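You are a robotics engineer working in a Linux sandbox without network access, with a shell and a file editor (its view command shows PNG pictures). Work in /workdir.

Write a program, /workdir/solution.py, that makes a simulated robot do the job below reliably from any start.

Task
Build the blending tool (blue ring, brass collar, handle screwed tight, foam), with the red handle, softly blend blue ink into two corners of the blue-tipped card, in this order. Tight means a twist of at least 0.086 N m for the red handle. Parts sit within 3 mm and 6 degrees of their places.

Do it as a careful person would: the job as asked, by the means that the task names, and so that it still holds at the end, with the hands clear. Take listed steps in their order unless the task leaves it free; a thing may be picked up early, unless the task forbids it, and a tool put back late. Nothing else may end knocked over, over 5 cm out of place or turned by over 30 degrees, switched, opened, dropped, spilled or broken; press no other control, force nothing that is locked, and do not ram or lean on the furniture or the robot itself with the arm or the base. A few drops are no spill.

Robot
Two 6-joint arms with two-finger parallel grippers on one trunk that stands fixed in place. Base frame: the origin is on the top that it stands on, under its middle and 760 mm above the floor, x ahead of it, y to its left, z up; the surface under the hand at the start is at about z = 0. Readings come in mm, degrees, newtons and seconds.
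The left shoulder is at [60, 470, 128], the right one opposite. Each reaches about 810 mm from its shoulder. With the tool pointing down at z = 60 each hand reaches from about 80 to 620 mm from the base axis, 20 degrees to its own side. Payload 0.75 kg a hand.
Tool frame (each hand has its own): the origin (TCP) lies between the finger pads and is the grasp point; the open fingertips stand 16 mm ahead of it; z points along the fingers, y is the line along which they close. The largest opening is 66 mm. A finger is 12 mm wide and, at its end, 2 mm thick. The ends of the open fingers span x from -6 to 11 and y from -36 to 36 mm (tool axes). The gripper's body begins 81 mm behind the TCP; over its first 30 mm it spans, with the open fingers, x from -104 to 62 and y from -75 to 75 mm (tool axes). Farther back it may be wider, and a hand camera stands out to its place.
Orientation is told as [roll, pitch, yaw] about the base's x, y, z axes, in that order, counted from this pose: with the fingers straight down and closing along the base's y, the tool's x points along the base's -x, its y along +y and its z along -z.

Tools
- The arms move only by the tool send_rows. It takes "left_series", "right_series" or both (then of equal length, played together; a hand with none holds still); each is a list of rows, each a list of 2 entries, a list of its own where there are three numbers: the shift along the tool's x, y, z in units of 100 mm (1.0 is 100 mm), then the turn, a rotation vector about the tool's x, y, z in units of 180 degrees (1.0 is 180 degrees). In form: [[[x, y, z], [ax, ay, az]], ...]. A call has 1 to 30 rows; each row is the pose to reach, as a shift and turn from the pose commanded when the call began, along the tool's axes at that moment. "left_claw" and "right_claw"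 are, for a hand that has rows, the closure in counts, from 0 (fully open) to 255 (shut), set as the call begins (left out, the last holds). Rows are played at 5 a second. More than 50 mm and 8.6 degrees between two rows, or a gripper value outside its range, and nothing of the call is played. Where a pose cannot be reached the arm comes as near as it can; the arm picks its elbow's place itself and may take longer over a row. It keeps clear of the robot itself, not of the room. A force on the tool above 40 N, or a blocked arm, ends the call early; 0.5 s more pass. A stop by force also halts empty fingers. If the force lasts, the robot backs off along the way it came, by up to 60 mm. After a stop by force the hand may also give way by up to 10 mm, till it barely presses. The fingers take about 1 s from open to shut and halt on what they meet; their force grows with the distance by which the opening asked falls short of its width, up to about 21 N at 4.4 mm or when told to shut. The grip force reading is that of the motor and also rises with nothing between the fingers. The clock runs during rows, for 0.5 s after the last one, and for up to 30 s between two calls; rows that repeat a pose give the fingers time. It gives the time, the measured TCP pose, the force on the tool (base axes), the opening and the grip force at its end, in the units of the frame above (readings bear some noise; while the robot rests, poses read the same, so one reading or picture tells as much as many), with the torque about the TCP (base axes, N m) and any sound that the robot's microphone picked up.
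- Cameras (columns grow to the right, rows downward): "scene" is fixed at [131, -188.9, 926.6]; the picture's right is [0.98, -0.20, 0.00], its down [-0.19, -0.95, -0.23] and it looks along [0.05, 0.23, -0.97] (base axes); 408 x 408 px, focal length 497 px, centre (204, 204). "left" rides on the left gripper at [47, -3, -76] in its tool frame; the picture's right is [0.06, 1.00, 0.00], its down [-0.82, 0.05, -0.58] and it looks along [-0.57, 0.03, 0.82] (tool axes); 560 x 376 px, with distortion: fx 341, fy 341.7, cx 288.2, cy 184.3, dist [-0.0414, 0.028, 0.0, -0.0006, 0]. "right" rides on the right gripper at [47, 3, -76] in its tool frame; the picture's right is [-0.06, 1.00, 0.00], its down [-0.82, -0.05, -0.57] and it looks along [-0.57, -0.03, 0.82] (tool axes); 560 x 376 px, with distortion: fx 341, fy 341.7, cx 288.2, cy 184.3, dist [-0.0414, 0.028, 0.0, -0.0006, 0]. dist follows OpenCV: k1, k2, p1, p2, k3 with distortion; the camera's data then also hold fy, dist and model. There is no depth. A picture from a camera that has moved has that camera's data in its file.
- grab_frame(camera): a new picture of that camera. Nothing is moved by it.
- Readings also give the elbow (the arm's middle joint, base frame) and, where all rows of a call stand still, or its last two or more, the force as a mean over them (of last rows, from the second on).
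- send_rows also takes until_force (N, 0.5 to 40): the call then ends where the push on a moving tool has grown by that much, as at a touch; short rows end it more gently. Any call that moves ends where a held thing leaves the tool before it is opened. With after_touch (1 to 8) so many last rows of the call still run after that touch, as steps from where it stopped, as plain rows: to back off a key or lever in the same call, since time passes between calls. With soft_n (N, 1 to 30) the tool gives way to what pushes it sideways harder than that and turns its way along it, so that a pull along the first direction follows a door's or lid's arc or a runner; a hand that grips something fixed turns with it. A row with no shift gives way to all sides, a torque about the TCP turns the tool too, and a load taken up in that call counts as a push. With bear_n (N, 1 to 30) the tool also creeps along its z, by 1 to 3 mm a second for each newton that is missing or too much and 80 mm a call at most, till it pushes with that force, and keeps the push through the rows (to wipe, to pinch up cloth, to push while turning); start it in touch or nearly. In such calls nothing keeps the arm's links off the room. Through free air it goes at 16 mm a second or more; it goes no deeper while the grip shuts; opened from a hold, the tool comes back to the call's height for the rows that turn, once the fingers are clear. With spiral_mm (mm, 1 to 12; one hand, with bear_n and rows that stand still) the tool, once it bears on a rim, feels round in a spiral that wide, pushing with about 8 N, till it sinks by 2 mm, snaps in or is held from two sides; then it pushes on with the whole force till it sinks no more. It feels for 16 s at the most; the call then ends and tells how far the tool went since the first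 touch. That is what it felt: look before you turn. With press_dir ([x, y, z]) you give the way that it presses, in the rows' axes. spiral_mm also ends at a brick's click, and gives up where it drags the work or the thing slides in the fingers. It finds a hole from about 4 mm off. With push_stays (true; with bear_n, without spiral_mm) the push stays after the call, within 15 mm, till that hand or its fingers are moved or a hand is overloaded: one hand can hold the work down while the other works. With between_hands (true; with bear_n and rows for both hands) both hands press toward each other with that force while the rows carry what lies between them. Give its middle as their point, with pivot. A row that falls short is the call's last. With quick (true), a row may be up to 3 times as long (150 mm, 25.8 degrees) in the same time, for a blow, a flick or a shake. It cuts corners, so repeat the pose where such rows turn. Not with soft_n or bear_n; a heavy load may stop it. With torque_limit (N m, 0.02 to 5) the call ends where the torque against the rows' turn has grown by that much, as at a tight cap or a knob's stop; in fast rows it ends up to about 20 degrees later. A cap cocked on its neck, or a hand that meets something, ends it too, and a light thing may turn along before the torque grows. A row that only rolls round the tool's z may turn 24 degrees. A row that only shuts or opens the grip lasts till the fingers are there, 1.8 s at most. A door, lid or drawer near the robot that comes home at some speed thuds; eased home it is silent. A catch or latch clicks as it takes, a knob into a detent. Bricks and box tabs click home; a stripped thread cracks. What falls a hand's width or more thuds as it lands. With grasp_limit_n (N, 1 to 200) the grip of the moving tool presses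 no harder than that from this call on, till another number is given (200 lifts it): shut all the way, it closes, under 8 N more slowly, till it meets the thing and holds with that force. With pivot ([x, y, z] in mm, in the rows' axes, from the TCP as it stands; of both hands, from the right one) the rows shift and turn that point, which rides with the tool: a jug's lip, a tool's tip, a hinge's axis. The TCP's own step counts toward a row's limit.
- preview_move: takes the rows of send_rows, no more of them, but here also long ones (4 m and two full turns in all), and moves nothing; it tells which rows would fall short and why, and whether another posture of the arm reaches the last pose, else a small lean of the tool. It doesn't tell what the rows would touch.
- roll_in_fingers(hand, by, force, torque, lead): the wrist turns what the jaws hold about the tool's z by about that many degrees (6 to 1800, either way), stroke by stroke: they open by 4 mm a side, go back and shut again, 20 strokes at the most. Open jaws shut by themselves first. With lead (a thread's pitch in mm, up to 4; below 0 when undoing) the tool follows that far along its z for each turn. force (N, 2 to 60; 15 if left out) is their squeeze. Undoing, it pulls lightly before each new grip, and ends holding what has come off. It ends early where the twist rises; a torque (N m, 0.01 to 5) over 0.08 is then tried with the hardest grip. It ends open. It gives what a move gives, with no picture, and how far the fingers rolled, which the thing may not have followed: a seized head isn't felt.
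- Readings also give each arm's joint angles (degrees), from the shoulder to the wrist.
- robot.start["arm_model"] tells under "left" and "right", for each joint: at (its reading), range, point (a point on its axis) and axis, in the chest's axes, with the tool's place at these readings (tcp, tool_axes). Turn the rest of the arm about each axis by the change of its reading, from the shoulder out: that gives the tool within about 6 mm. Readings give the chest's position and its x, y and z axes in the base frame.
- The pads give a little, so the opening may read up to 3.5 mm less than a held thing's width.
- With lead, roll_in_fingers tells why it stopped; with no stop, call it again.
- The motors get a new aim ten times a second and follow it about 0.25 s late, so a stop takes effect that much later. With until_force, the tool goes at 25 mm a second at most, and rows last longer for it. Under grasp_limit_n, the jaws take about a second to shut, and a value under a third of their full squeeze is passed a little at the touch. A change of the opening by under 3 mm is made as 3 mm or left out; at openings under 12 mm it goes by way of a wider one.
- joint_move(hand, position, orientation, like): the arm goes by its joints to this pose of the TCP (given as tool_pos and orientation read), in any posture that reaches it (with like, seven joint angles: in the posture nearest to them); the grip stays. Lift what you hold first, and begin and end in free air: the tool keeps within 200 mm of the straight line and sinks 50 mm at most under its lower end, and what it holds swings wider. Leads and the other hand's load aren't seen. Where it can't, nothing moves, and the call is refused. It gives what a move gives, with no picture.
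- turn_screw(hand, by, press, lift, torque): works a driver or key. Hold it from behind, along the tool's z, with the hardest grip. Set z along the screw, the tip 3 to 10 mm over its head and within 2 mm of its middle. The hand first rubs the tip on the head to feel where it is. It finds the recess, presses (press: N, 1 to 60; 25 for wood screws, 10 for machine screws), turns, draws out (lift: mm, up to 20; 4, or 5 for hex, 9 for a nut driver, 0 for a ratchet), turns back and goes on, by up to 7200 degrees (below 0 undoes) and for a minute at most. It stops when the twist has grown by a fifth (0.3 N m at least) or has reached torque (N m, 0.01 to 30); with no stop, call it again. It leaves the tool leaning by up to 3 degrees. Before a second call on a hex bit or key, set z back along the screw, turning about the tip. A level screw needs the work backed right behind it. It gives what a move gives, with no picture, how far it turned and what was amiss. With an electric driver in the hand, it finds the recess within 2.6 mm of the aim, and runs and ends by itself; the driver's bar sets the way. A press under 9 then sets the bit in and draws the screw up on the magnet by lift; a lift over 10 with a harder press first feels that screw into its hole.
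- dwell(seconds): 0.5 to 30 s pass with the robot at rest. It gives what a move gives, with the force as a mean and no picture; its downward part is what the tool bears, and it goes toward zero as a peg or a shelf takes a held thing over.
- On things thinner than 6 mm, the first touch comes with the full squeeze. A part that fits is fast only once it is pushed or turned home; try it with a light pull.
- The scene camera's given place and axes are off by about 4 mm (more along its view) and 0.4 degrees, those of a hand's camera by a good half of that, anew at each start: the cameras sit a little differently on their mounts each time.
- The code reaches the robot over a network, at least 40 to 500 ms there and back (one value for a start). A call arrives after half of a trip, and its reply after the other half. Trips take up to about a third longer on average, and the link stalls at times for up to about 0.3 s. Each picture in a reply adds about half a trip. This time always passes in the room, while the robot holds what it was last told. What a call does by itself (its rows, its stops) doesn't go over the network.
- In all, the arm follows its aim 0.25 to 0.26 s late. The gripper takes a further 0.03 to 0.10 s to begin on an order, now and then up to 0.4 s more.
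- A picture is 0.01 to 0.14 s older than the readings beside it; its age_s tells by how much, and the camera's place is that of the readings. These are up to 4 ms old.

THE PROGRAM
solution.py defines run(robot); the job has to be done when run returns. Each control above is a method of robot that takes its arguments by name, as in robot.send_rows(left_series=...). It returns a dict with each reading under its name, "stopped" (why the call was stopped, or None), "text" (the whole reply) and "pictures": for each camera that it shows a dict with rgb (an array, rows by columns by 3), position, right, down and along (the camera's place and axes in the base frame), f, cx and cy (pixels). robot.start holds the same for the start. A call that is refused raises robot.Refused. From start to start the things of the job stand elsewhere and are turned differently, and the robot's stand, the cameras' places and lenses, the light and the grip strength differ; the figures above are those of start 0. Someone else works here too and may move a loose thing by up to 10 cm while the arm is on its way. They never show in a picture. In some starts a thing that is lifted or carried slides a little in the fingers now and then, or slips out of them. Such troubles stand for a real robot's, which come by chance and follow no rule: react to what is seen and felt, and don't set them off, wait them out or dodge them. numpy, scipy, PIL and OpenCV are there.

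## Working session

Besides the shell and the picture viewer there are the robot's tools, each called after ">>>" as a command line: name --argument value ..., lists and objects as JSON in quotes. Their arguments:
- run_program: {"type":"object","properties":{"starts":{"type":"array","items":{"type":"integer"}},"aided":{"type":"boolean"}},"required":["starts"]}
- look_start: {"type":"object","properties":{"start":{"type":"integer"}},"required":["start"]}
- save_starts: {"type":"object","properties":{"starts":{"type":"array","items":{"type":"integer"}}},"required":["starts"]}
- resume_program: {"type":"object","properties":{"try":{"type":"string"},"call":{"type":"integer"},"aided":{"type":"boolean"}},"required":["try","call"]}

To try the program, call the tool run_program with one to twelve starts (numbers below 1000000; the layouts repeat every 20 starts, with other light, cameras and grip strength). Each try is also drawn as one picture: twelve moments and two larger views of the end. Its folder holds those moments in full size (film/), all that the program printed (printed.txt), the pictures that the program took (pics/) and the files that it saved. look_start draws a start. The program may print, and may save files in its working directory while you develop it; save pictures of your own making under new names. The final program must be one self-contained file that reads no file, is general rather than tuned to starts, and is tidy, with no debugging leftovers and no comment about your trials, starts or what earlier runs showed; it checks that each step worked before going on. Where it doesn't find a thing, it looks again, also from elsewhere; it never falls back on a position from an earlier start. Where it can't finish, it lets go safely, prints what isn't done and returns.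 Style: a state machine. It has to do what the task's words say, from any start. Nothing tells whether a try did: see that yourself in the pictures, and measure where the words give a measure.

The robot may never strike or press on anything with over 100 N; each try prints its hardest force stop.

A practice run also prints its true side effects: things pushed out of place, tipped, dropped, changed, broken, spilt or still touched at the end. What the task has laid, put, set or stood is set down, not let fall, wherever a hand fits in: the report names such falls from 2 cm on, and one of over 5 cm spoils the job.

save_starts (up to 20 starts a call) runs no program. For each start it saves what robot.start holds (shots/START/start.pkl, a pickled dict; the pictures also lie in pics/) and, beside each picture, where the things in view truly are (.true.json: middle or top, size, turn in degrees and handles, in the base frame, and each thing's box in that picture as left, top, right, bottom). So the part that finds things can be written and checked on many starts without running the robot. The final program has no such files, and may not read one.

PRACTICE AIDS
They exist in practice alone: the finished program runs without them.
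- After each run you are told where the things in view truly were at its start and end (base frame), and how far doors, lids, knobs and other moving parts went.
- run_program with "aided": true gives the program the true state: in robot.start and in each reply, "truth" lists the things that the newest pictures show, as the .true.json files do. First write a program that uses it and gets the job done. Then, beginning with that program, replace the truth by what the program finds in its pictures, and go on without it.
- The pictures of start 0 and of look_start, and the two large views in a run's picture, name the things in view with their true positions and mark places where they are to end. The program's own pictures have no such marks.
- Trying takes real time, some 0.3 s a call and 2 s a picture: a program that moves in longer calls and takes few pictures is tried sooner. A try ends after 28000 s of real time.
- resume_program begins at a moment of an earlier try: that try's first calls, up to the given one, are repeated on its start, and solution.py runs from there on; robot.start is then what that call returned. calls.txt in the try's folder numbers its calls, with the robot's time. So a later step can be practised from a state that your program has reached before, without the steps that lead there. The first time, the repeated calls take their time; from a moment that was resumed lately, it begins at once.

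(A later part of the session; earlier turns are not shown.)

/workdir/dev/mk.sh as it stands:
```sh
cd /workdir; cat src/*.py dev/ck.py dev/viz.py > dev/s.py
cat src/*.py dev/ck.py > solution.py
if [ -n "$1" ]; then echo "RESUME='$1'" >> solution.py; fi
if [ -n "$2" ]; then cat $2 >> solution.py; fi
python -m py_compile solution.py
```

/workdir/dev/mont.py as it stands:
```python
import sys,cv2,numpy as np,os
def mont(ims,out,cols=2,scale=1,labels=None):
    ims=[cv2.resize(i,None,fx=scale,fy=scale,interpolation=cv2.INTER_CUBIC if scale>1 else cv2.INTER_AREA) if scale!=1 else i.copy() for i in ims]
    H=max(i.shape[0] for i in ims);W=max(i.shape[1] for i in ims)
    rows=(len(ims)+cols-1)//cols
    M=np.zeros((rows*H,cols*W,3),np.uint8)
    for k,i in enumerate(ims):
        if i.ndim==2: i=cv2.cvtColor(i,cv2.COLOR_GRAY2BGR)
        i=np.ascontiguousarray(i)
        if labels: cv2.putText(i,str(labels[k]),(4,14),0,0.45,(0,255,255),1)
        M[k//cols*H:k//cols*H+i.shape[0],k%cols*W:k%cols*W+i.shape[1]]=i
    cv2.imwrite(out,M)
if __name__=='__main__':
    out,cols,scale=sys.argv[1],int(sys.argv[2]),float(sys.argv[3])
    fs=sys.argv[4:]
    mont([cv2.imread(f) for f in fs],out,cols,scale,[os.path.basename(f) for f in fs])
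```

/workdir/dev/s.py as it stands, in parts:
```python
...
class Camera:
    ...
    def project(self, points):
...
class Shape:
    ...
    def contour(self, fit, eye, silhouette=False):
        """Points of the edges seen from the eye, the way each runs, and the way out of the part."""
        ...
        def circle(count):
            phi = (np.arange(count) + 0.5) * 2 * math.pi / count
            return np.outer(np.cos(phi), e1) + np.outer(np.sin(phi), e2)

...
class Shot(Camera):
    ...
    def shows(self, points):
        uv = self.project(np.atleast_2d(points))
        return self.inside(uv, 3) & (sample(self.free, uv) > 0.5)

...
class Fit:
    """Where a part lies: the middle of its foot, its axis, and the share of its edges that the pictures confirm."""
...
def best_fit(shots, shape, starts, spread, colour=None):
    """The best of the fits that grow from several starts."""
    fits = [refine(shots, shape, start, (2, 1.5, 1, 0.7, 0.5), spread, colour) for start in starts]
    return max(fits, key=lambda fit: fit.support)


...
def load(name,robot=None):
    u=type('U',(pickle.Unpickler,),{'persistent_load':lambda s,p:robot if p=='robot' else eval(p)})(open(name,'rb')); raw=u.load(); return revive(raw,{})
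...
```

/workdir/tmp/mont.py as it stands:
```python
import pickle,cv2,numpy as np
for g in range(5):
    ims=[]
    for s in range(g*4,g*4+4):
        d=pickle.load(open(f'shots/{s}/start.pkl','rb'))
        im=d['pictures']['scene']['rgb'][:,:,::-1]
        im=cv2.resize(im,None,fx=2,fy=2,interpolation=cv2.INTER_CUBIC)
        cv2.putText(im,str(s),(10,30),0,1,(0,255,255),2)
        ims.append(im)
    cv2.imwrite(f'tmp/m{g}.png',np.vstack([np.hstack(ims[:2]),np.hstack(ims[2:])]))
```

```bash
cd /workdir && sed -n 1,300p src/80_job.py
```

```text
# ---------------------------------------------------------------- the job

class State(enum.Enum):
    CALIBRATE = "measuring the arms"
    SURVEY = "finding the things"
    INSPECT = "checking the tool"
    RING = "the blue ring"
    COLLAR = "the brass collar"
    STAND = "standing the handle up"
    SCREW = "screwing the handle on"
    TIGHTEN = "tightening the handle"
    FOAM = "the foam"
    HAND_OVER = "passing the tool to the left hand"
    INK = "inking the foam"
    BLEND = "blending two corners"
    PUT_AWAY = "putting the tool down"
    DONE = "done"
    GIVE_UP = "giving up"


class Job:
    """The state machine. Each state is a method of the same name that returns the next state."""
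    MOST_FAILURES, MOST_VISITS = 7, 45
    # Yaw, lean, sideways tip and distance of the calibration's views, for the right hand.
    CALIBRATION_VIEWS = [(0, -10, 0, 230), (30, 0, 0, 220), (-45, -15, 0, 220), (105, 5, 0, 225), (-75, -15, 0, 210),
                         (45, -10, 28, 230), (55, 0, -28, 240), (0, 25, 0, 260)]
    # Place and yaw of the views over each hand's side of the table, and of further ones for a wider search.
    SURVEY_VIEWS = {"right": [(290, 10, -85), (150, -135, 0), (290, -290, 90), (430, -135, 180)],
                    "left": [(290, 50, 80), (170, 230, 0), (280, 400, -90)]}
    WIDER_VIEWS = {"right": [(300, -200, -90), (290, -330, 0), (290, -100, 20), (300, -60, 130), (280, -260, 170)],
                   "left": [(300, 250, 90), (290, 300, 0), (290, 100, -20), (300, 60, -130), (300, 260, -170)]}

    def __init__(self, robot):
        self.robot, self.room = robot, Room()
        self.left, self.right = Hand(robot, "left", self.room), Hand(robot, "right", self.room)
        self.calibration = Calibration([self.left, self.right])
        self.state, self.failures, self.visits = State.CALIBRATE, collections.Counter(), collections.Counter()
        self.overview = {}
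        self.stack, self.tight, self.blue_corner = HEAD, False, None
        self.patches, self.firm_grip, self.depth, self.rounds_since_ink = None, None, 1.5, math.inf

    def run(self):
        while self.state not in (State.DONE, State.GIVE_UP):
            mark(self)
            self.visits[self.state] += 1
            try:
                if self.visits[self.state] > self.MOST_VISITS:
                    raise Trouble("it makes no headway")
                self.state = getattr(self, self.state.name.lower())()
            except (Trouble, self.robot.Refused) as trouble:
                print(f"Trouble with {self.state.value}: {trouble}")
                self.state = self.recover()
        self.finish()

    def recover(self):
        """Empty and raise the hands, and tell where to go on."""
        self.failures[self.state] += 1
        if not self.secure() or self.failures[self.state] >= self.MOST_FAILURES:
            return State.GIVE_UP
        return self.state if self.state in (State.CALIBRATE, State.SURVEY) else State.INSPECT

    def secure(self):
        for _ in range(4):
            try:
                for hand in sorted((self.left, self.right), key=lambda hand: hand.grip is not None):
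                    self.empty(hand)
                return True
            except (Trouble, self.robot.Refused) as trouble:
                print(f"Trouble with emptying the hands: {trouble}")
        return False

    def empty(self, hand):
        hand.read(self.robot.dwell(seconds=0.5))
        if hand.grip and hand.width < hand.grip.width / 2:
            self.room.fits[hand.grip.part] = Fit(at_height(hand.pose()[0], 0))
            hand.grip = None
        if hand.grip:
            self.use(hand).lift(30)
            hand.put_down(unsure=35.0 if hand.grip.part.shape.height > 50 else 8.0)
        elif not hand.parked:
            hand.open(max(34.0, hand.width + 10))
            if hand.pose()[0][2] < 150:
                hand.back_off(50)

    def finish(self):
        for hand in (self.left, self.right):
            try:
                hand.park()
            except (Trouble, self.robot.Refused) as trouble:
                print(f"Could not park the {hand.hand} hand: {trouble}")
        step = STACKS.index(self.stack)
        steps = {"the blue ring": step >= 1, "the brass collar": step >= 2, "the red handle, screwed tight": self.tight,
                 "the foam": step >= 4, "two blended corners": self.patches == [],
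                 "standing the tool on the table": self.state is State.DONE}
        missing = [name for name, done in steps.items() if not done]
        print("Not done: " + "; ".join(missing) if missing else "The job is done.")

    # ------------------------------------------------------------ finding things

    def use(self, hand):
        """Make room for one hand by parking the other."""
        (self.left if hand is self.right else self.right).park()
        return hand

    def look_around(self, hand, places):
        self.use(hand)
        if not hand.grip and hand.width < 60:
            hand.open(66)
        shots = []
        for x, y, yaw in places:
            hand.travel(hand.within_reach(np.array([x, y, 220.0]), tool_pose(yaw, -10)), tool_pose(yaw, -10))
            shots.append(hand.shoot())
        return shots

    def nearest_hand(self, point):
        return self.right if norm((point - self.right.shoulder)[:2]) < 590 else self.left

    def examine(self, parts, point, attempt=0, hand=None):
        """Look closely at a place; the one of these parts that lies near it, with its fit, or None."""
        hand = self.use(hand or self.nearest_hand(point))
        if not hand.grip and hand.width < 50:
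            hand.open(66)
        shots = hand.look_at(point, max(part.shape.height for part in parts), attempt)
        found = [(fit, part) for part in parts for fit in part.find(shots, point, 120)[:1]]
        fit, part = max(found, key=lambda entry: entry[0].support, default=(Fit(point), None))
        trace("examine", point, [(part.name, fit.foot, round(fit.tilt), round(float(fit.support), 2)) for fit, part in found], fits=part and (shots, part, fit))
        if fit.support < 0.4:
            return None
        for other in parts:
            self.room.fits.pop(other, None)
        self.room.note(part, fit)
        return part, fit

    def locate(self, parts, hand=None):
        """Find one of these parts: first where it was last, then all over the table."""
        known = [part.middle(self.room.fits[part]) for part in parts if part in self.room.fits]
        searches = [(self.right, self.SURVEY_VIEWS), (self.left, self.SURVEY_VIEWS),
                    (self.right, self.WIDER_VIEWS), (self.left, self.WIDER_VIEWS)]
        for attempt in range(len(searches) + 1):
            for point in known:
                for again in range(3):
                    found = self.examine(parts, point, attempt + again, hand)
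                    if not found:
                        break
                    part, fit = found
                    if fit.support > 0.55 and norm((part.middle(fit) - point)[:2]) < 25:
                        return found
                    point = part.middle(fit)
            if attempt < len(searches) and hand in (None, searches[attempt][0]):
                searcher, views = searches[attempt]
                shots = self.look_around(searcher, views[searcher.hand])
                fits = [(fit.support, part.middle(fit)) for part in parts for fit in part.find(shots, WORK_MIDDLE, 700)[:2]]
                known = [point for support, point in sorted(fits, key=lambda entry: -entry[0])[:2] if support > 0.3]
        raise Trouble(f"the {parts[0].name} is not to be found")

    def find_slab(self, slab, shots):
        """Enter the place of a slab if the shots show it; of several cards, the one with a blue corner."""
        places = slab.find(shots)
        if slab is CARD:
            tints = {place: np.nan_to_num(corner_tints(shots, place)).max() for place in places}
            places = sorted((place for place in places if tints[place] > 0.06), key=tints.get, reverse=True)
        if places:
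            place, before = places[0], self.room.places.get(slab, places[0])
            self.room.note_slab(Place(slab, place.centre, place.yaw + 180 * (place.axes[0] @ before.axes[0] < 0)))
        return bool(places)

    def watch(self, slab, point):
        """Shots of the card or the pad around a point; None if it had gone and was found elsewhere."""
        shots = self.use(self.left).look_at(point, 0)
        place = slab.track(shots, self.room.places[slab])
        trace("watch", slab.name, place.centre, place.yaw, place.support, fits=(shots, slab, place))
        if place.support > 0.5:
            self.room.note_slab(place)
            return shots
        for views in (self.SURVEY_VIEWS, self.WIDER_VIEWS):
            shots += self.look_around(self.left, views["left"])
            if self.find_slab(slab, shots):
                return None
        raise Trouble(f"the {slab.name} is not to be found")

    # ------------------------------------------------------------ the states

    def calibrate(self):
        """Fit each arm's errors to the grain of the table, and bring both arms into one frame."""
        shift = 25.0 * self.failures[State.CALIBRATE]
        for hand in (self.right, self.left):
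            self.use(hand)
            agreed = []
            for yaw, lean, tip, distance in self.CALIBRATION_VIEWS:
                yaw, tip = -hand.side * yaw, -hand.side * tip
                R = turn(heading(yaw) * math.radians(tip)) @ tool_pose(yaw, lean)
                hand.move(hand.view_pose(np.array([270, (60 + shift) * hand.side, 0]), R, distance, 22), R)
                agreed.append(self.calibration.add(View(hand.snap(), hand, hand.q.copy())))
            self.overview[hand.hand] = []
            for x, y, yaw in self.SURVEY_VIEWS[hand.hand]:
                hand.move([x, y, 220], tool_pose(yaw, -10))
                self.overview[hand.hand].append(View(hand.snap(), hand, hand.q.copy()))
                agreed.append(self.calibration.add(self.overview[hand.hand][-1]))
            trace(hand.hand, np.array(agreed, int), np.degrees(hand.error[6:12]))
            if sum(agreed) < 8:
                raise Trouble(f"the {hand.hand} camera's views do not agree")
        if not self.calibration.join():
            raise Trouble("the two cameras' views do not agree")
        return State.SURVEY

    def survey(self):
        """Chart the table, and note roughly where the job's things lie."""
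        shots = {hand: [Shot(view.picture, view.arm, view.q, 66) for view in views] for hand, views in self.overview.items()}
        everything = [Shot(view.picture, view.arm, view.q, 66) for view in self.calibration.views]
        self.room.chart(everything)
        for slab, hand in ((FELT, self.right), (CARD, self.left), (PAD, self.left)):
            if not self.find_slab(slab, shots[hand.hand]):
                shots[hand.hand] += self.look_around(hand, self.WIDER_VIEWS[hand.hand])
                self.room.chart(everything + shots["left"] + shots["right"])
                if not self.find_slab(slab, shots[hand.hand]):
                    raise Trouble(f"the {slab.name} is not to be found")
        for place in list(self.room.places.values()):
            self.room.note_slab(place)
        self.blue_corner = np.nanargmax(corner_tints(shots["left"], self.room.places[CARD]))
        for part in (HEAD, RING, COLLAR, HANDLE, FOAM):
            for fit in part.find(shots["right"], WORK_MIDDLE, 700)[:1]:
                self.room.note(part, fit)
        trace({part.name: fit.foot for part, fit in self.room.fits.items()})
        self.calibration = self.overview = None
        return State.INSPECT

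    def inspect(self):
        """See how far the tool is built, and go on from there."""
        step = STACKS.index(self.stack)
        self.stack, fit = self.locate(STACKS[3:] if self.tight else STACKS[max(step - 1, 0):min(step + 2, 4)])
        if fit.tilt > 1:
            self.stand_up(self.stack, fit)
            return State.INSPECT
        if self.stack is WITH_HANDLE:
            return State.FOAM if self.tight else State.SCREW
        if self.stack is WITH_FOAM:
            return State.DONE if self.patches == [] else State.HAND_OVER
        return {HEAD: State.RING, WITH_RING: State.COLLAR, WITH_COLLAR: State.STAND}[self.stack]

    def ring(self):
        return self.add_washer(RING, HEAD_TOP)

    def collar(self):
        return self.add_washer(COLLAR, RING_TOP)

    def add_washer(self, part, seat):
        """Take a washer, laying it flat first if need be, and lower it over the stud."""
        hand = self.right
        for _ in range(4):
            fit = self.locate([part])[1]
            holder = self.pick(part, fit, disc_grasps(part, fit), 14.0, 2 * part.shape.radius + np.array([-4, 1]))
            if holder.grip.axis[2] > 0:
                holder.grip.foot, holder.grip.axis = holder.grip.foot + part.shape.height * holder.grip.axis, -holder.grip.axis
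            holder.lift(25)
            if holder is hand and angle_between(hand.grip.axis, -UP) < 20:
                break
            holder.put_down(also=hand)
        else:
            raise Trouble(f"the {part.name} does not lie flat")
        self.onto_stud(0.0, seat)
        self.room.fits.pop(self.stack)
        hand.let_go(hand.width + 11)
        self.stack = STACKS[STACKS.index(self.stack) + 1]
        self.room.fits[self.stack] = Fit(at_height(self.room.fits.pop(part).foot, 0))
        return State.INSPECT

    def pick(self, part, fit, options, stand_off, widths, hands=None):
        """Take a part with the first hand that has a grasp for it."""
        options = list(options)
        for hand in hands or (self.right, self.left):
            grasp = hand.choose_grasp(part, options)
            if grasp:
                self.use(hand).take(part, fit, grasp, stand_off, widths)
                return hand
        raise Trouble(f"there is no room to grasp the {part.name}")

    def onto_stud(self, roll, seat):
        """Lower the part in the right hand over the stud, down to the height `seat` over the head's foot."""
        hand, stack = self.right, self.room.fits[self.stack]
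        for attempt in range(8):
            def goal(height):
                return stack.at(height) - R @ hand.grip.foot
            R = self.stud_axes(stack, roll)
            if attempt == 0 or hand.miss(goal(STUD_TOP + 8), R)[0] > 5:
                hand.travel(goal(STUD_TOP + 28), R)
            else:
                hand.move(goal(STUD_TOP + 28), R, step=7)
            shot = hand.shoot()
            seen = refine([shot], self.stack.shape, stack, (3, 2, 1.5, 1, 0.7, 0.5), (3, 0.05, 0.01))
            trace("stud", seen.foot - stack.foot, seen.support, fits=(shot, self.stack, seen))
            if seen.support < 0.45 or norm(seen.foot - stack.foot) > 4:
                stack = self.locate([self.stack], hand)[1]
                continue
            stack = Fit((stack.foot + seen.foot) / 2 if attempt == 0 and norm(seen.foot - stack.foot) < 1.2 else seen.foot)
            R = hand.grip.upright(R)
            hand.move(goal(STUD_TOP + 7), R, step=8)
            hand.move(goal(STUD_TOP + 1.5), R, step=3)
            ok = hand.settle(goal(STUD_TOP + 1.5), R, 0.35, 1.0, hand.grip.foot)
```

```bash
cd /workdir && sed -n 300,600p src/80_job.py; cat dev/ck.py; cat tmp/t9.py; cat dev/v.py; cat tmp/ed.py
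```

```text
            ok = hand.settle(goal(STUD_TOP + 1.5), R, 0.35, 1.0, hand.grip.foot)
            trace("over", ok, np.array(hand.miss(goal(STUD_TOP + 1.5), R, hand.grip.foot)))
            hand.sink(goal(STUD_TOP - 7), R)
            height = hand.grip.fit(*hand.pose()).foot[2] - stack.foot[2]
            trace("height", height, np.array(hand.miss(goal(height), R, hand.grip.foot)))
            if height < STUD_TOP - 3.2:
                if seat < STUD_TOP - 8:
                    hand.follow(hand.line(goal(seat + 4), R, 3), free=False)
                    hand.sink(goal(seat - 2), R, 2.0)
                    height = hand.grip.fit(*hand.pose()).foot[2] - stack.foot[2]
                    trace("seat", height)
                self.room.fits[self.stack] = stack
                return
        raise Trouble(f"the {hand.grip.part.name} does not go over the stud")

    def stud_axes(self, stack, roll):
        """The right tool's axes over the stud: roomy, and with the last joint near `roll`."""
        hand, scored = self.right, []
        for change in range(0, 181, 20):
            for angle in {roll + change, roll - change}:
                if abs(angle) < 165:
                    R = hand.grip.upright(hand.rolled(stack.at(100), tool_pose(0), angle))
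                    p = stack.at(RING_TOP) - R @ hand.grip.foot
                    scored.append((self.room.ease(hand.body(p, R), self.stack) - change / 20, R))
        return max(scored, key=lambda entry: entry[0])[1]

    def stand_up(self, part, fit):
        """Take the lying handle or tool aslant, and stand it on a free spot."""
        hand = self.pick(part, fit, lying_grasps(part, fit), 25.0, (11, 20))
        hand.lift(40)
        hand.shoot()
        hand.put_down(also=self.right if part is not WITH_FOAM else None)

    def take_upright(self, part, fit, hands):
        return self.pick(part, fit, upright_grasps(part, fit), 62.0, (15.0, 18.5), hands)

    def stand(self):
        """Stand the handle up, take it again from above, and set it on the stud."""
        for _ in range(4):
            fit = self.locate([HANDLE])[1]
            if fit.tilt < 1:
                break
            self.stand_up(HANDLE, fit)
        else:
            raise Trouble("the red handle does not stand")
        hand = self.take_upright(HANDLE, fit, None)
        hand.lift(20)
        if hand is self.left:
            hand.put_down(also=self.right)
            return State.STAND
        self.onto_stud(-160.0, STUD_TOP - 5)
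        return State.SCREW

    def screw(self):
        """Turn the handle down the stud, stroke by stroke, with the head standing on the table."""
        hand = self.right
        if not hand.grip:
            self.take_upright(WITH_HANDLE, self.room.fits[WITH_HANDLE], [hand])
        self.room.fits.pop(WITH_COLLAR, None)
        self.stack, p = WITH_HANDLE, hand.pose()[0]
        foot = at_height(hand.grip.fit(*hand.pose()).foot, self.room.level(p))
        self.room.fits[WITH_HANDLE], hand.grip = Fit(foot), None
        turns = 0.0
        while turns < SCREW_TURNS:
            if hand.q[5] > math.radians(-120):
                hand.relax()
                hand.open(30)
                R = hand.rolled(p, tool_pose(0), -160)
                p = ferrule_point(WITH_HANDLE, Fit(foot)) + max(0.0, 3 - 0.8 * turns) * UP
                hand.move(p, R, degrees=22)
                hand.settle(p, R, 0.6, 1.5, tries=3)
                hand.shut()
                if not 15 < hand.width < 18.5:
                    raise Trouble("the fingers did not close on the handle as they should")
                hand.follow([hand.solve(hand.pose()[0] - 3 * UP, R, hand.q)], free=False, rest=1)
            stroke = 160 - math.degrees(hand.aim[5])
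            hand.send([hand.aim + ROLL * stroke], 1)
            turns += stroke / 360
            trace("stroke", turns, hand.pose()[0] - foot, hand.width)
        hand.relax()
        hand.open(34)
        hand.back_off(62)
        return State.TIGHTEN

    def tighten(self):
        """The left hand holds the head in the air while the right one turns the handle home."""
        left, right = self.left, self.right
        fit = self.locate([WITH_HANDLE], right)[1]
        self.take_upright(WITH_HANDLE, fit, [right])
        right.lift(25)
        stayed = refine([right.plain_shot()], WITH_COLLAR.shape, fit, (1, 0.7, 0.5), (0.5, 0.05, 0.01))
        trace("stayed", stayed.support)
        if stayed.support > 0.5:
            self.stack, self.room.fits[WITH_COLLAR] = WITH_COLLAR, stayed
            right.grip = Grip(HANDLE, Fit(right.grip.fit(*right.pose()).at(COLLAR_TOP)), right.pose(), right.width)
            raise Trouble("the handle's thread has not caught")
        right.shoot()
        holding = tool_pose(60, -60)
        up = holding[:, 0]
        R = right.rolled(MEETING + 47 * up, turn_onto(UP, up) @ tool_pose(0), -40)
        right.travel(MEETING - 9.5 * up - R @ right.grip.foot, R)
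        idle = np.mean(self.twists(math.inf)[5:])
        right.send([right.aim - ROLL * 75])
        self.hold_head(holding)
        for _ in range(5):
            start = right.aim.copy()
            twist = np.convolve(self.twists(idle + 2 * TIGHT), np.ones(4) / 4, "valid").max() - idle
            trace("twist", twist, right.width, left.width)
            self.tight = twist >= 1.25 * TIGHT
            if self.tight:
                break
            grip = right.grip
            right.open(30)
            right.send([start])
            right.shut()
            right.grip = grip
        right.send([right.aim - ROLL * 2], 1)
        left.open(52)
        left.back_off(110)
        right.shoot()
        self.use(right).put_down(near=self.room.fits[FOAM].foot if FOAM in self.room.fits else WORK_MIDDLE, unsure=5.0)
        if not self.tight:
            raise Trouble("the twist does not rise")
        return State.INSPECT

    def twists(self, enough):
        """Roll the right wrist onward in steps, till the torque against them is enough; the torque at each."""
        readings = []
        while len(readings) < 4 or (len(readings) < 15 and np.mean(readings[-4:]) < enough):
            self.right.send([self.right.aim + ROLL * 5], 0)
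            reply = self.right.reply
            readings.append(-read_rotation(reply["right_orientation"])[:, 2] @ reply["right_moment"])
        trace(np.array(readings))
        return readings

    def hold_head(self, R):
        """Close the left fingers on the head of the tool that hangs in the right hand."""
        left, shots = self.left, []
        left.open(52)
        left.travel(MEETING + R @ [15, 0, -110], R)
        shots.append(left.shoot())
        left.move(MEETING + R @ [0, 0, -55], R)
        shots.append(left.shoot())
        guess = self.right.grip.fit(*self.right.pose())
        starts = [Fit(guess.at(-slid) + aside * R[:, 1], guess.axis) for slid in np.arange(-4, 24, 1.5) for aside in (-3, 0, 3)]
        fit = best_fit(shots, WITH_COLLAR.shape, starts, (5, 5, 3))
        trace("head seen", R.T @ (fit.foot - guess.foot), R.T @ fit.axis, fit.support, fits=(shots, WITH_COLLAR, fit))
        if fit.support < 0.45:
            raise Trouble("the head does not hang under the handle")
        R = turn_onto(R[:, 0], fit.axis) @ R
        p = fit.at(9.5) - R @ [3, 0, 8]
        for place in (p - 25 * R[:, 2], p):
            left.move(place, R, step=10)
            left.settle(place, R, 0.7, 0.8, tries=5)
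        left.shut()
        trace("head held", np.array(left.miss(p, R)), left.width)
        if not 27 < left.width < 32:
            raise Trouble("the left fingers did not close on the head as they should")

    def foam(self):
        """Press the head onto the foam disc, which clings to it."""
        hand, tool = self.right, self.room.fits[WITH_HANDLE]
        disc = self.locate([FOAM], hand)[1]
        self.take_upright(WITH_HANDLE, tool, [hand])
        hand.lift(20)
        R = self.stud_axes(disc, math.degrees(hand.q[5]))
        for _ in range(3):
            def goal(height):
                return disc.at(FOAM_THICKNESS + height) - R @ hand.grip.foot
            hand.travel(goal(40), R)
            shot = hand.shoot()
            seen = refine([shot], FOAM.shape, disc, (3, 2, 1.5, 1, 0.7, 0.5), (1, 0.05, 0.01))
            trace("foam seen", seen.foot - disc.foot, seen.support, fits=(shot, FOAM, seen))
            if seen.support > 0.25 and norm(seen.foot - disc.foot) < 2:
                break
            disc = self.locate([FOAM], hand)[1]
        else:
            raise Trouble("the foam is not under the head")
        R = hand.grip.upright(R)
        hand.move(goal(10), R, step=8)
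        hand.move(goal(3), R, step=3)
        hand.settle(goal(3), R, 0.5, 1.5, hand.grip.foot)
        touched = hand.sink(goal(-8), R)
        trace("foam touch", touched, np.array(hand.miss(goal(0), R, hand.grip.foot)))
        hand.follow([hand.solve(hand.pose()[0] - 6 * UP, R, hand.q)], free=False)
        hand.lift(30)
        del self.room.fits[FOAM]
        hand.grip = Grip(WITH_FOAM, Fit(hand.grip.fit(*hand.pose()).at(-FOAM_THICKNESS)), hand.pose(), hand.width)
        self.stack = WITH_FOAM
        hand.put_down(near=MEETING, also=self.left)
        return State.INSPECT

    def hand_over(self):
        """The left hand, which reaches the pad and the card, takes the finished tool."""
        hand = self.take_upright(WITH_FOAM, self.room.fits[WITH_FOAM], (self.left, self.right))
        hand.lift(20)
        hand.shoot()
        if hand is self.right:
            hand.put_down(near=MEETING, also=self.left)
            return State.INSPECT
        self.firm_grip = hand.grip
        return State.INK if self.rounds_since_ink == math.inf else State.BLEND

    def check_firm_grip(self):
        grip, firm = self.left.grip, self.firm_grip
        if abs(grip.foot[2] - firm.foot[2]) > 3.5 or angle_between(grip.axis, firm.axis) > 7 or grip.width < firm.width - 1:
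            raise Trouble("the tool has slid in the fingers")

    def brush_axes(self, point):
        """The left tool's axes at a point, with the closing line across the way from the shoulder."""
        return self.left.grip.upright(tool_pose(bearing(point - self.left.shoulder)))

    def ink(self):
        """Tap the foam on the pad: twice when it is fresh, later once."""
        hand = self.left
        if self.watch(PAD, self.room.places[PAD].centre) is None:
            return State.INK
        self.check_firm_grip()
        middle = at_height(self.room.places[PAD].centre, PAD.height)
        R = self.brush_axes(middle)
        for _ in range(2 if self.rounds_since_ink == math.inf else 1):
            hand.tap(middle - R @ hand.grip.foot, R)
        self.rounds_since_ink = 0
        return State.BLEND

    def choose_patches(self):
        """The two blank corners with the most room around them."""
        hand, card = self.left, self.room.places[CARD]
        scored = []
        for patch in (Patch(index) for index in range(4) if index != self.blue_corner):
            tip = patch.frame(card)[0]
            R = self.brush_axes(tip)
            p = tip - R @ hand.grip.foot
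            scored.append((self.room.ease(hand.body(p, R), enough=20) - hand.effort((p, R)), patch))
        trace("corners", [(round(score, 1), patch.frame(card)[0]) for score, patch in scored])
        return [patch for _, patch in sorted(scored, key=lambda entry: -entry[0])[:2]]

    def blend(self):
        """Look at the corner in work; if it is not blue enough yet, give it a round of light strokes."""
        hand = self.left
        self.patches = self.patches or self.choose_patches()
        patch = self.patches[0]
        tip, inward = patch.frame(self.room.places[CARD])
        shots = self.watch(CARD, tip + 30 * inward)
        if shots is None:
            return State.BLEND
        self.check_firm_grip()
        card = self.room.places[CARD]
        tint = corner_tints(shots, card)[patch.index]
        trace("tint", patch.index, tint, [round(float(corner_tints([s], card)[patch.index]), 2) for s in shots], self.rounds_since_ink)
        if np.isnan(tint):
            raise Trouble("the card's corner is not to be seen")
        gain, patch.tint = tint - patch.tint, tint
        if tint >= Patch.WANTED:
            self.patches.pop(0)
            return State.BLEND if self.patches else State.PUT_AWAY
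        if patch.spots and self.rounds_since_ink:
            if gain < 0.045 and self.rounds_since_ink > 1:
                return State.INK
            self.depth = np.clip(self.depth + 0.8 * (gain < 0.045) - 0.7 * (gain > 0.11), 0.5, 4.5)
        R, spots = self.brush_axes(tip), []
        for _ in range(40):
            p = patch.next_spot(card) - R @ hand.grip.foot
            if min(self.room.gap(hand.body(p + along * R[:, 1], R)) for along in (-7, 7)) > 1:
                spots.append(p)
            if len(spots) == 6:
                break
        else:
            raise Trouble("there is no room to brush the card's corner")
        hand.brush(spots, R, self.depth)
        self.rounds_since_ink += 1
        return State.BLEND

    def put_away(self):
        self.left.put_down(near=MEETING)
        return State.INSPECT


WORK_MIDDLE, MEETING = np.array([270.0, -100.0, 0.0]), np.array([290.0, -10.0, 140.0])
SCREW_TURNS, TIGHT = 5.2, 0.086


def run(robot):
    Job(robot).run()


import pickle, time, os
np.set_printoptions(precision=2,suppress=True,linewidth=250,legacy='1.25')
RESUME=None
ROBOT=None
class Rec:
    """dev wrapper: logs every call"""
    def __init__(s,robot):
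        s._r=robot; s.start=robot.start; s.Refused=robot.Refused; s.log=[]; s.n=0; s.T={}; s.t=0; s.eat(robot.start)
    def eat(s,o):
        s.t=o.get('time_s',s.t)
        for t in o.get('truth',[]): s.T[t['name']]=t
        for l in o.get('text','').split('\n'):
            if ('sound' in l or 'heard' in l) and 'none' not in l.lower(): trace('SOUND',s.n,l[:150])
    def __getattr__(s,name):
        f=getattr(s._r,name)
        def g(**kw):
            s.n+=1; o=f(**kw); s.eat(o); return o
        return g
CONST={k:v for k,v in list(globals().items()) if isinstance(v,(Part,Slab))}
class Pk(pickle.Pickler):
    def persistent_id(s,o):
        if isinstance(o,Rec): return 'robot'
        if isinstance(o,(Part,Slab)): return [k for k,v in CONST.items() if v is o][0]
        if isinstance(o,State): return 'State.'+o.name
    def reducer_override(s,o):
        if isinstance(o,type) or type(o).__name__ not in globals() or not isinstance(globals()[type(o).__name__],type) or isinstance(o,Rotation): return NotImplemented
        return (dict,(),None,None,iter([('__cls__',type(o).__name__),('d',{k:v for k,v in o.__dict__.items() if k not in('grain','maps','image','free','colour','foreign')})]))
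def revive(o,memo):
    if isinstance(o,dict) and '__cls__' in o:
        if id(o) not in memo:
            c=globals()[o['__cls__']]; x=memo[id(o)]=c.__new__(c)
            x.__dict__.update({k:revive(v,memo) for k,v in o['d'].items()})
            if c is View: x.grain=None
            if c is Room: x.foreign=None
            if c is Shot: x.prepare()
        return memo[id(o)]
    if isinstance(o,collections.Counter): return o
    if isinstance(o,dict): return {k:revive(v,memo) for k,v in o.items()}
    if isinstance(o,(list,tuple)): return type(o)(revive(v,memo) for v in o)
    return o
def dump(name,o): Pk(open(name,'wb')).dump(o)
def load(name,robot=None):
    u=type('U',(pickle.Unpickler,),{'persistent_load':lambda s,p:robot if p=='robot' else eval(p)})(open(name,'rb')); raw=u.load(); return revive(raw,{})
def show(a): return '%.2f'%a if isinstance(a,(float,np.floating)) else str(a).replace('array','')
LOG=[]
def trace(*a,fits=None):
    line=' '.join(map(show,a))
    if fits and ROBOT: line+=f' #{len(ROBOT.log)}'; ROBOT.log.append((line,fits))
    LOG.append(line)
    if ROBOT: open('trace.txt','a').write(line+'\n')
    elif os.environ.get('TRACE'): print(line)
def mark(job):
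    r=job.robot
    T=' '.join(f"{k[-4:]}{np.array(r.T[k]['centre'],int).tolist()}t{r.T[k]['tilt']}y{r.T[k]['yaw']:.0f}".replace(' ','') for k in('wooden head','blue ring','brass collar','red handle','fresh foam disc') if k in r.T)
    trace(f'== {job.state.name} call {r.n} t{r.t:.0f}',T)
    if job.state not in(State.CALIBRATE,State.SURVEY): dump(f'ck{r.n}.pkl',(r.n,r.T,job))
_print=print
def print(*a):
    _print(*a)
    if ROBOT: trace('!!',*a)
import sys
MOVES=[]
_send=Arm.send
def send_logged(a,aims,rest=3,**o):
    q0=a.q.copy()
    try: _send(a,aims,rest,**o)
    finally:
        f=sys._getframe(1); names=[]
        while f and len(names)<6: names.append(f.f_code.co_name); f=f.f_back
        r=a.reply; MOVES.append(dict(n=ROBOT and ROBOT.n,hand=a.hand,by=[n for n in names if n!='send'],q0=q0,aims=np.array(aims[-3:]),rest=rest,q=a.q.copy(),lag=a.lag.copy(),pose=a.pose(),J=a.chain.jacobian(a.q),F=r.get(a.hand+'_ft_force'),w=a.width,load=getattr(a,'grip',None) and a.grip.part.name))
Arm.send=send_logged
def run(robot):
    global ROBOT
    ROBOT=robot=Rec(robot)
    try:
        if RESUME:
            robot.n,T,job=load('/workdir/runs/'+RESUME+'.pkl',robot); robot.T={**T,**robot.T}
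        else: job=Job(robot)
        job.run(); trace('== end call',robot.n)
    finally: dump('log.pkl',robot.log); pickle.dump(MOVES,open('moves.pkl','wb'))
import sys,time; sys.path.insert(0,'dev')
from s import *
import re
class H: pass
for r in sys.argv[1:]:
    L=load(f'runs/{r}/log.pkl'); last=None; n=0
    for k,(line,(s,part,fit)) in enumerate(L):
        if not line.startswith('grip'): continue
        v=np.array(re.findall(r'-?\d+\.\d*',line)[:6],float)
        if abs(v[3]-.36)<.05 and v[5]<0 or (abs(v[3]-.38)<.03) or (last==part and n>1):
            continue
        n=n+1 if last==part else 0; last=part
        s.prepare(); h=H(); h.width=s.width; p,R=s.tool; h.grip=Grip(part,Fit(p+R@v[:3],R@v[3:]),s.tool,s.width); t=time.time(); LOG.clear()
        Hand.check_grip(h,s); print(k,re.sub(r'[ ,()]+',' ',LOG[-1][5:]),'%.1fs'%(time.time()-t))
# usage: python dev/v.py run idx[,idx..] [size]
import sys; sys.path.insert(0,'/workdir/dev')
from s import *
import glob
run=glob.glob(f'/workdir/runs/{sys.argv[1]}*')[0]
L=load(run+'/log.pkl'); size=float(sys.argv[3]) if len(sys.argv)>3 else 0
ims=[];lab=[]
for k in map(int,sys.argv[2].split(',')):
    line,(shots,part,fit)=L[k]
    for s in (shots if isinstance(shots,list) else [shots]):
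        if isinstance(part,Slab):
            im=np.ascontiguousarray(s.rgb[:,:,::-1]); cv2.polylines(im,[s.project(fit.at(CORNERS*part.half)).astype(np.int32)],True,(0,255,0),1); ims.append(im)
        elif size<0: ims.append(np.ascontiguousarray(s.rgb[:,:,::-1]))
        else: ims.append(overlay(s,[(part.shape,fit)],size or max(45,part.shape.height*1.3),5))
        lab.append(f'#{k}')
mont(ims,'/workdir/tmp/v.png',min(len(ims),4 if ims[0].shape[1]<400 else 2),1,lab)
def sub(f,a,b):
    f='/workdir/'+f; s=open(f).read(); assert s.count(a)==1,(f,a,s.count(a)); open(f,'w').write(s.replace(a,b))
def between(f,a,b,new):
    f='/workdir/'+f; s=open(f).read(); assert s.count(a)==1,(f,a,s.count(a)); i=s.index(a); j=s.index(b,i+1) if b else len(s); open(f,'w').write(s[:i]+new+s[j:])
```

```bash
cd /workdir && sh dev/mk.sh && cat dev/viz.py && python tmp/t9.py 042_start20 043_start40 043_start42 2>&1 | head -50; ls runs | tail -20
```

```text
from mont import mont
def overlay(shot,items,size=45,z=4,sil=False):
    c=shot.project(items[0][1].at(items[0][0].height/2)); r=size*shot.scale(items[0][1].foot)/2; S=z*60
    k=S/(2*r); M=np.array([[k,0,S/2-k*c[0]],[0,k,S/2-k*c[1]]])
    im=cv2.warpAffine(np.ascontiguousarray(shot.rgb[:,:,::-1]),M,(S,S),flags=cv2.INTER_CUBIC)
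    for shape,fit in items:
        for u in shot.project(shape.contour(fit,shot.p,sil)[0]):
            v=M@np.r_[u,1]; cv2.circle(im,(int(round(v[0])),int(round(v[1]))),1,(0,255,0),-1)
    return im
def replay(run,ncal=8):
    import pickle
    L=pickle.load(open(f'runs/{run}/log.pkl','rb'))
    class Rb: start=L[0][2]
    arms=[Arm(Rb,'left'),Arm(Rb,'right')]; A=dict(left=arms[0],right=arms[1]); V={'left':[],'right':[]}; T={}; cal=None
    for n,kw,o in L:
        for t in o.get('truth',[]): T.setdefault(t['name'],t)
        if 'left_tool_pos' in o:
            for a in arms:a.read(o)
        if n=='start': continue
        for c,p in o.get('pictures',{}).items():
            if c=='scene': cal=cal or Calibration(arms,p)
            else: v=View(p,A[c],A[c].q.copy()); v.width=A[c].width; V[c].append(v)
    return L,A,V,T,cal
def scatter(x,y,c=None,title='',S=340):
    im=np.full((S,S,3),255,np.uint8); x0,x1,y0,y1=x.min(),x.max(),y.min(),y.max(); f=lambda a,b:(int(10+(a-x0)/(x1-x0)*(S-20)),int(S-10-(b-y0)/(y1-y0)*(S-30)))
    cv2.line(im,f(x0,0),f(x1,0),(200,200,200)); cv2.line(im,f(0,y0),f(0,y1),(200,200,200))
    for k in range(len(x)): cv2.circle(im,f(x[k],y[k]),2,(0,0,0) if c is None else c[k],-1)
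    cv2.putText(im,'%s x%.2f..%.2f y%.2f..%.2f'%(title,x0,x1,y0,y1),(4,12),0,.42,(0,0,0)); return im
7 blue ring [ 3.61 0. 17.47] [ 0. -0. -1.] [ 2.06 -1.01 16.78] [ 0. 0. -1.] 0.8 [ 2. -1.01 16.8 ] [ 0.02 0. -1. ] 0.8 23.80 0.3s
12 brass collar [ 2.96 0. 14.13] [-0. -0. -1.] [ 2.76 -0.92 17.16] [-0. 0. -1.] 0.72 [ 2.66 -1.09 17.43] [-0. 0.02 -1. ] 0.73 17.20 0.3s
17 red handle [39.62 0. 30.2 ] [-0.88 -0. -0.47] [38.83 -0.84 30.79] [-0.88 -0. -0.47] 0.64 [39.43 -0.44 27.91] [-0.93 -0.02 -0.36] 0.76 17.20 0.7s
20 red handle [ 2.43 0. 19.64] [ 0. -0.01 -1. ] [ 1.14 -0.83 19.66] [ 0. -0.01 -1. ] 0.46 [ 0.54 -1.01 20.07] [ 0.31 -0.01 -0.95] 0.79 16.20 0.6s
22 red handle [ 1.14 -0.9 19.66] [ 0. -0.01 -1. ] [ 0.74 -0.71 19.66] [ 0. -0.01 -1. ] 0.34 [ 0.45 -0.9 19.23] [ 0.32 0.02 -0.95] 0.83 16.20 0.6s
28 tool [ 0.4 0. 54.81] [-0. -0. -1.] [-0.02 -0.88 54.84] [ 0. 0. -1.] 0.76 [-0.39 -1.12 53.82] [ 0.02 0.01 -1. ] 0.75 16.50 1.0s
33 tool [ 0.31 0. 53.14] [ 0. -0. -1.] [ 0.34 -0.89 53.18] [ 0. -0. -1.] 0.71 [-0.29 -0.89 52.33] [ 0.03 0. -1. ] 0.82 16.50 1.0s
34 tool [ 0.25 -0.86 53.17] [-0. -0. -1.] [ 0.33 -0.86 53.18] [ 0. -0. -1.] 0.71 [-0.21 -0.93 52.77] [ 0.02 0. -1. ] 0.81 16.50 1.0s
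3 blue ring [ 3.4 0. 18.27] [-0. -0. -1.] [ 2.85 1.06 18.1 ] [ 0. 0. -1.] 0.79 [ 2.43 1.07 17.28] [ 0.31 0.02 -0.95] 0.8 22.90 0.3s
8 brass collar [ 2.84 0. 14.09] [-0. 0.01 -1. ] [ 1.3 1.1 14.53] [ 0. 0.01 -1. ] 0.81 [ 1. 1.18 14.9 ] [ 0.03 -0.01 -1. ] 0.85 17.40 0.3s
13 red handle [41.13 0. 26.86] [-0.92 0. -0.39] [40.84 0.56 27.68] [-0.92 0. -0.39] 0.7 [40.79 0.01 27.24] [-0.93 0.03 -0.36] 0.83 17.10 0.6s
16 red handle [ 1.12 -0. 18.07] [-0. -0. -1.] [ 0.81 0.91 18.06] [ 0. -0. -1.] 0.26 [-1.76 0.48 23.24] [ 0.31 0.04 -0.95] 0.62 16.30 0.6s
3 blue ring [ 2.54 -0. 17.17] [ 0. -0.01 -1. ] [ 2.89 0.24 16.59] [ 0. -0.01 -1. ] 0.86 [ 2.71 0.16 16.91] [ 0.01 0. -1. ] 0.87 23.70 0.3s
13 brass collar [ 3.12 0. 16.47] [-0. -0. -1.] [ 3.18 0.25 16.11] [-0. 0. -1.] 0.83 [ 3.1 0.15 16.28] [-0. 0.01 -1. ] 0.84 17.20 0.3s
15 brass collar [ 3.19 0.26 16.11] [ 0. -0. -1.] [ 3.14 0.2 16.16] [ 0. 0. -1.] 0.85 [ 3.13 0.12 16.18] [-0. 0.02 -1. ] 0.85 17.20 0.3s
20 red handle [41.97 0. 27. ] [-0.91 -0. -0.42] [40.49 0.23 27.25] [-0.91 -0. -0.42] 0.73 [41.21 0.31 28.57] [-0.91 -0.01 -0.41] 0.78 17.00 0.7s
23 red handle [ 1.12 -0. 18.84] [-0. -0. -1.] [ 2.25 0.24 18.85] [ 0. 0. -1.] 0.23 [ 0.57 -0.04 22.03] [ 0.34 0.04 -0.94] 0.81 16.10 0.6s
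53 red handle [ 2.34 0.14 31.25] [ 0.18 -0.01 -0.98] [ 2.36 0.17 31.25] [ 0.18 -0.01 -0.98] 0.54 [ 0.3 -0.12 37.57] [ 0.28 0.03 -0.96] 0.78 13.30 0.6s
62 tool [ 0.85 -0. 54.18] [ 0. -0. -1.] [-0.68 0.15 54.14] [-0. -0. -1.] 0.75 [-0.81 0.46 52.57] [ 0.02 -0.01 -1. ] 0.77 16.10 1.1s
64 tool [-0.72 0.2 54.16] [ 0. 0. -1.] [-0.79 0.09 54.11] [-0. -0. -1.] 0.72 [-15.7 -1.07 53.77] [ 0.38 0.03 -0.92] 0.79 16.10 1.0s
68 tool [ 1.04 -0. 53.76] [ 0. 0. -1.] [ 0.85 0.19 53.77] [ 0. -0. -1.] 0.72 [ 0.25 0.46 53.98] [ 0.02 -0.01 -1. ] 0.82 16.10 1.0s
72 tool with the foam [ 0.33 -0. 56.7 ] [-0. 0.01 -1. ] [-2.31 -0.47 56.71] [ 0. 0.01 -1. ] 0.44 [-16.59 -0.86 59.66] [ 0.34 0.02 -0.94] 0.6 17.20 1.1s
257 tool with the foam [ 0.81 0. 58.97] [ 0.01 -0. -1. ] [ 0.15 -0.74 58.95] [ 0.01 0. -1. ] 0.81 [ 0.27 -0.87 59.43] [ 0. 0.01 -1. ] 0.8 16.10 1.0s
260 tool with the foam [ 0.51 0. 59.55] [ 0. 0. -1.] [-0.23 -0.1 59.55] [-0. -0. -1.] 0.73 [ 0.06 0.35 61.94] [-0.03 -0.01 -1. ] 0.81 16.60 0.9s
038_start24
038_start31
039_start24
039_start31
040_start24
040_start31
040_start36
040_start37
041_start21
041_start28
041_start30
041_start33
041_start35
041_start38
042_start20
043_start40
043_start41
043_start42
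044_start42
045_start42
```

```bash
cd /workdir && cat > tmp/t10.py <<'E'
import sys; sys.path.insert(0,'dev')
from s import *
import re
ims=[];lab=[]
for r,k in (('042_start20',20),('043_start40',16),('043_start42',23),('043_start42',72)):
    line,(s,part,fit)=load(f'runs/{r}/log.pkl')[k]
    v=np.array(re.findall(r'-?\d+\.\d*',line)[:6],float); p,R=s.tool
    g=Fit(p+R@v[:3],R@v[3:])
    held=best_fit([s],part.shape,[g],(2,0.1,0.01),part.border)
    for f in (held,fit):
        im=np.ascontiguousarray(s.rgb[:,:,::-1]).copy()
        z=2.5; x0,y0=200,40
        im=cv2.resize(im[y0:y0+170,x0:x0+170],None,fx=z,fy=z,interpolation=cv2.INTER_CUBIC)
        pts=part.shape.contour(f,s.p,True)[0]
        for u,ok in zip(s.project(pts),s.shows(pts)): cv2.circle(im,(int((u[0]-x0+.5)*z),int((u[1]-y0+.5)*z)),1,(0,255,0) if ok else (255,255,0),-1)
        ims.append(im); lab.append(f'{r} {k}')
mont(ims[0::2]+ims[1::2],'tmp/v.png',4,1,lab[0::2]+lab[1::2])
E
python tmp/t10.py
```

```text
(no output)
```

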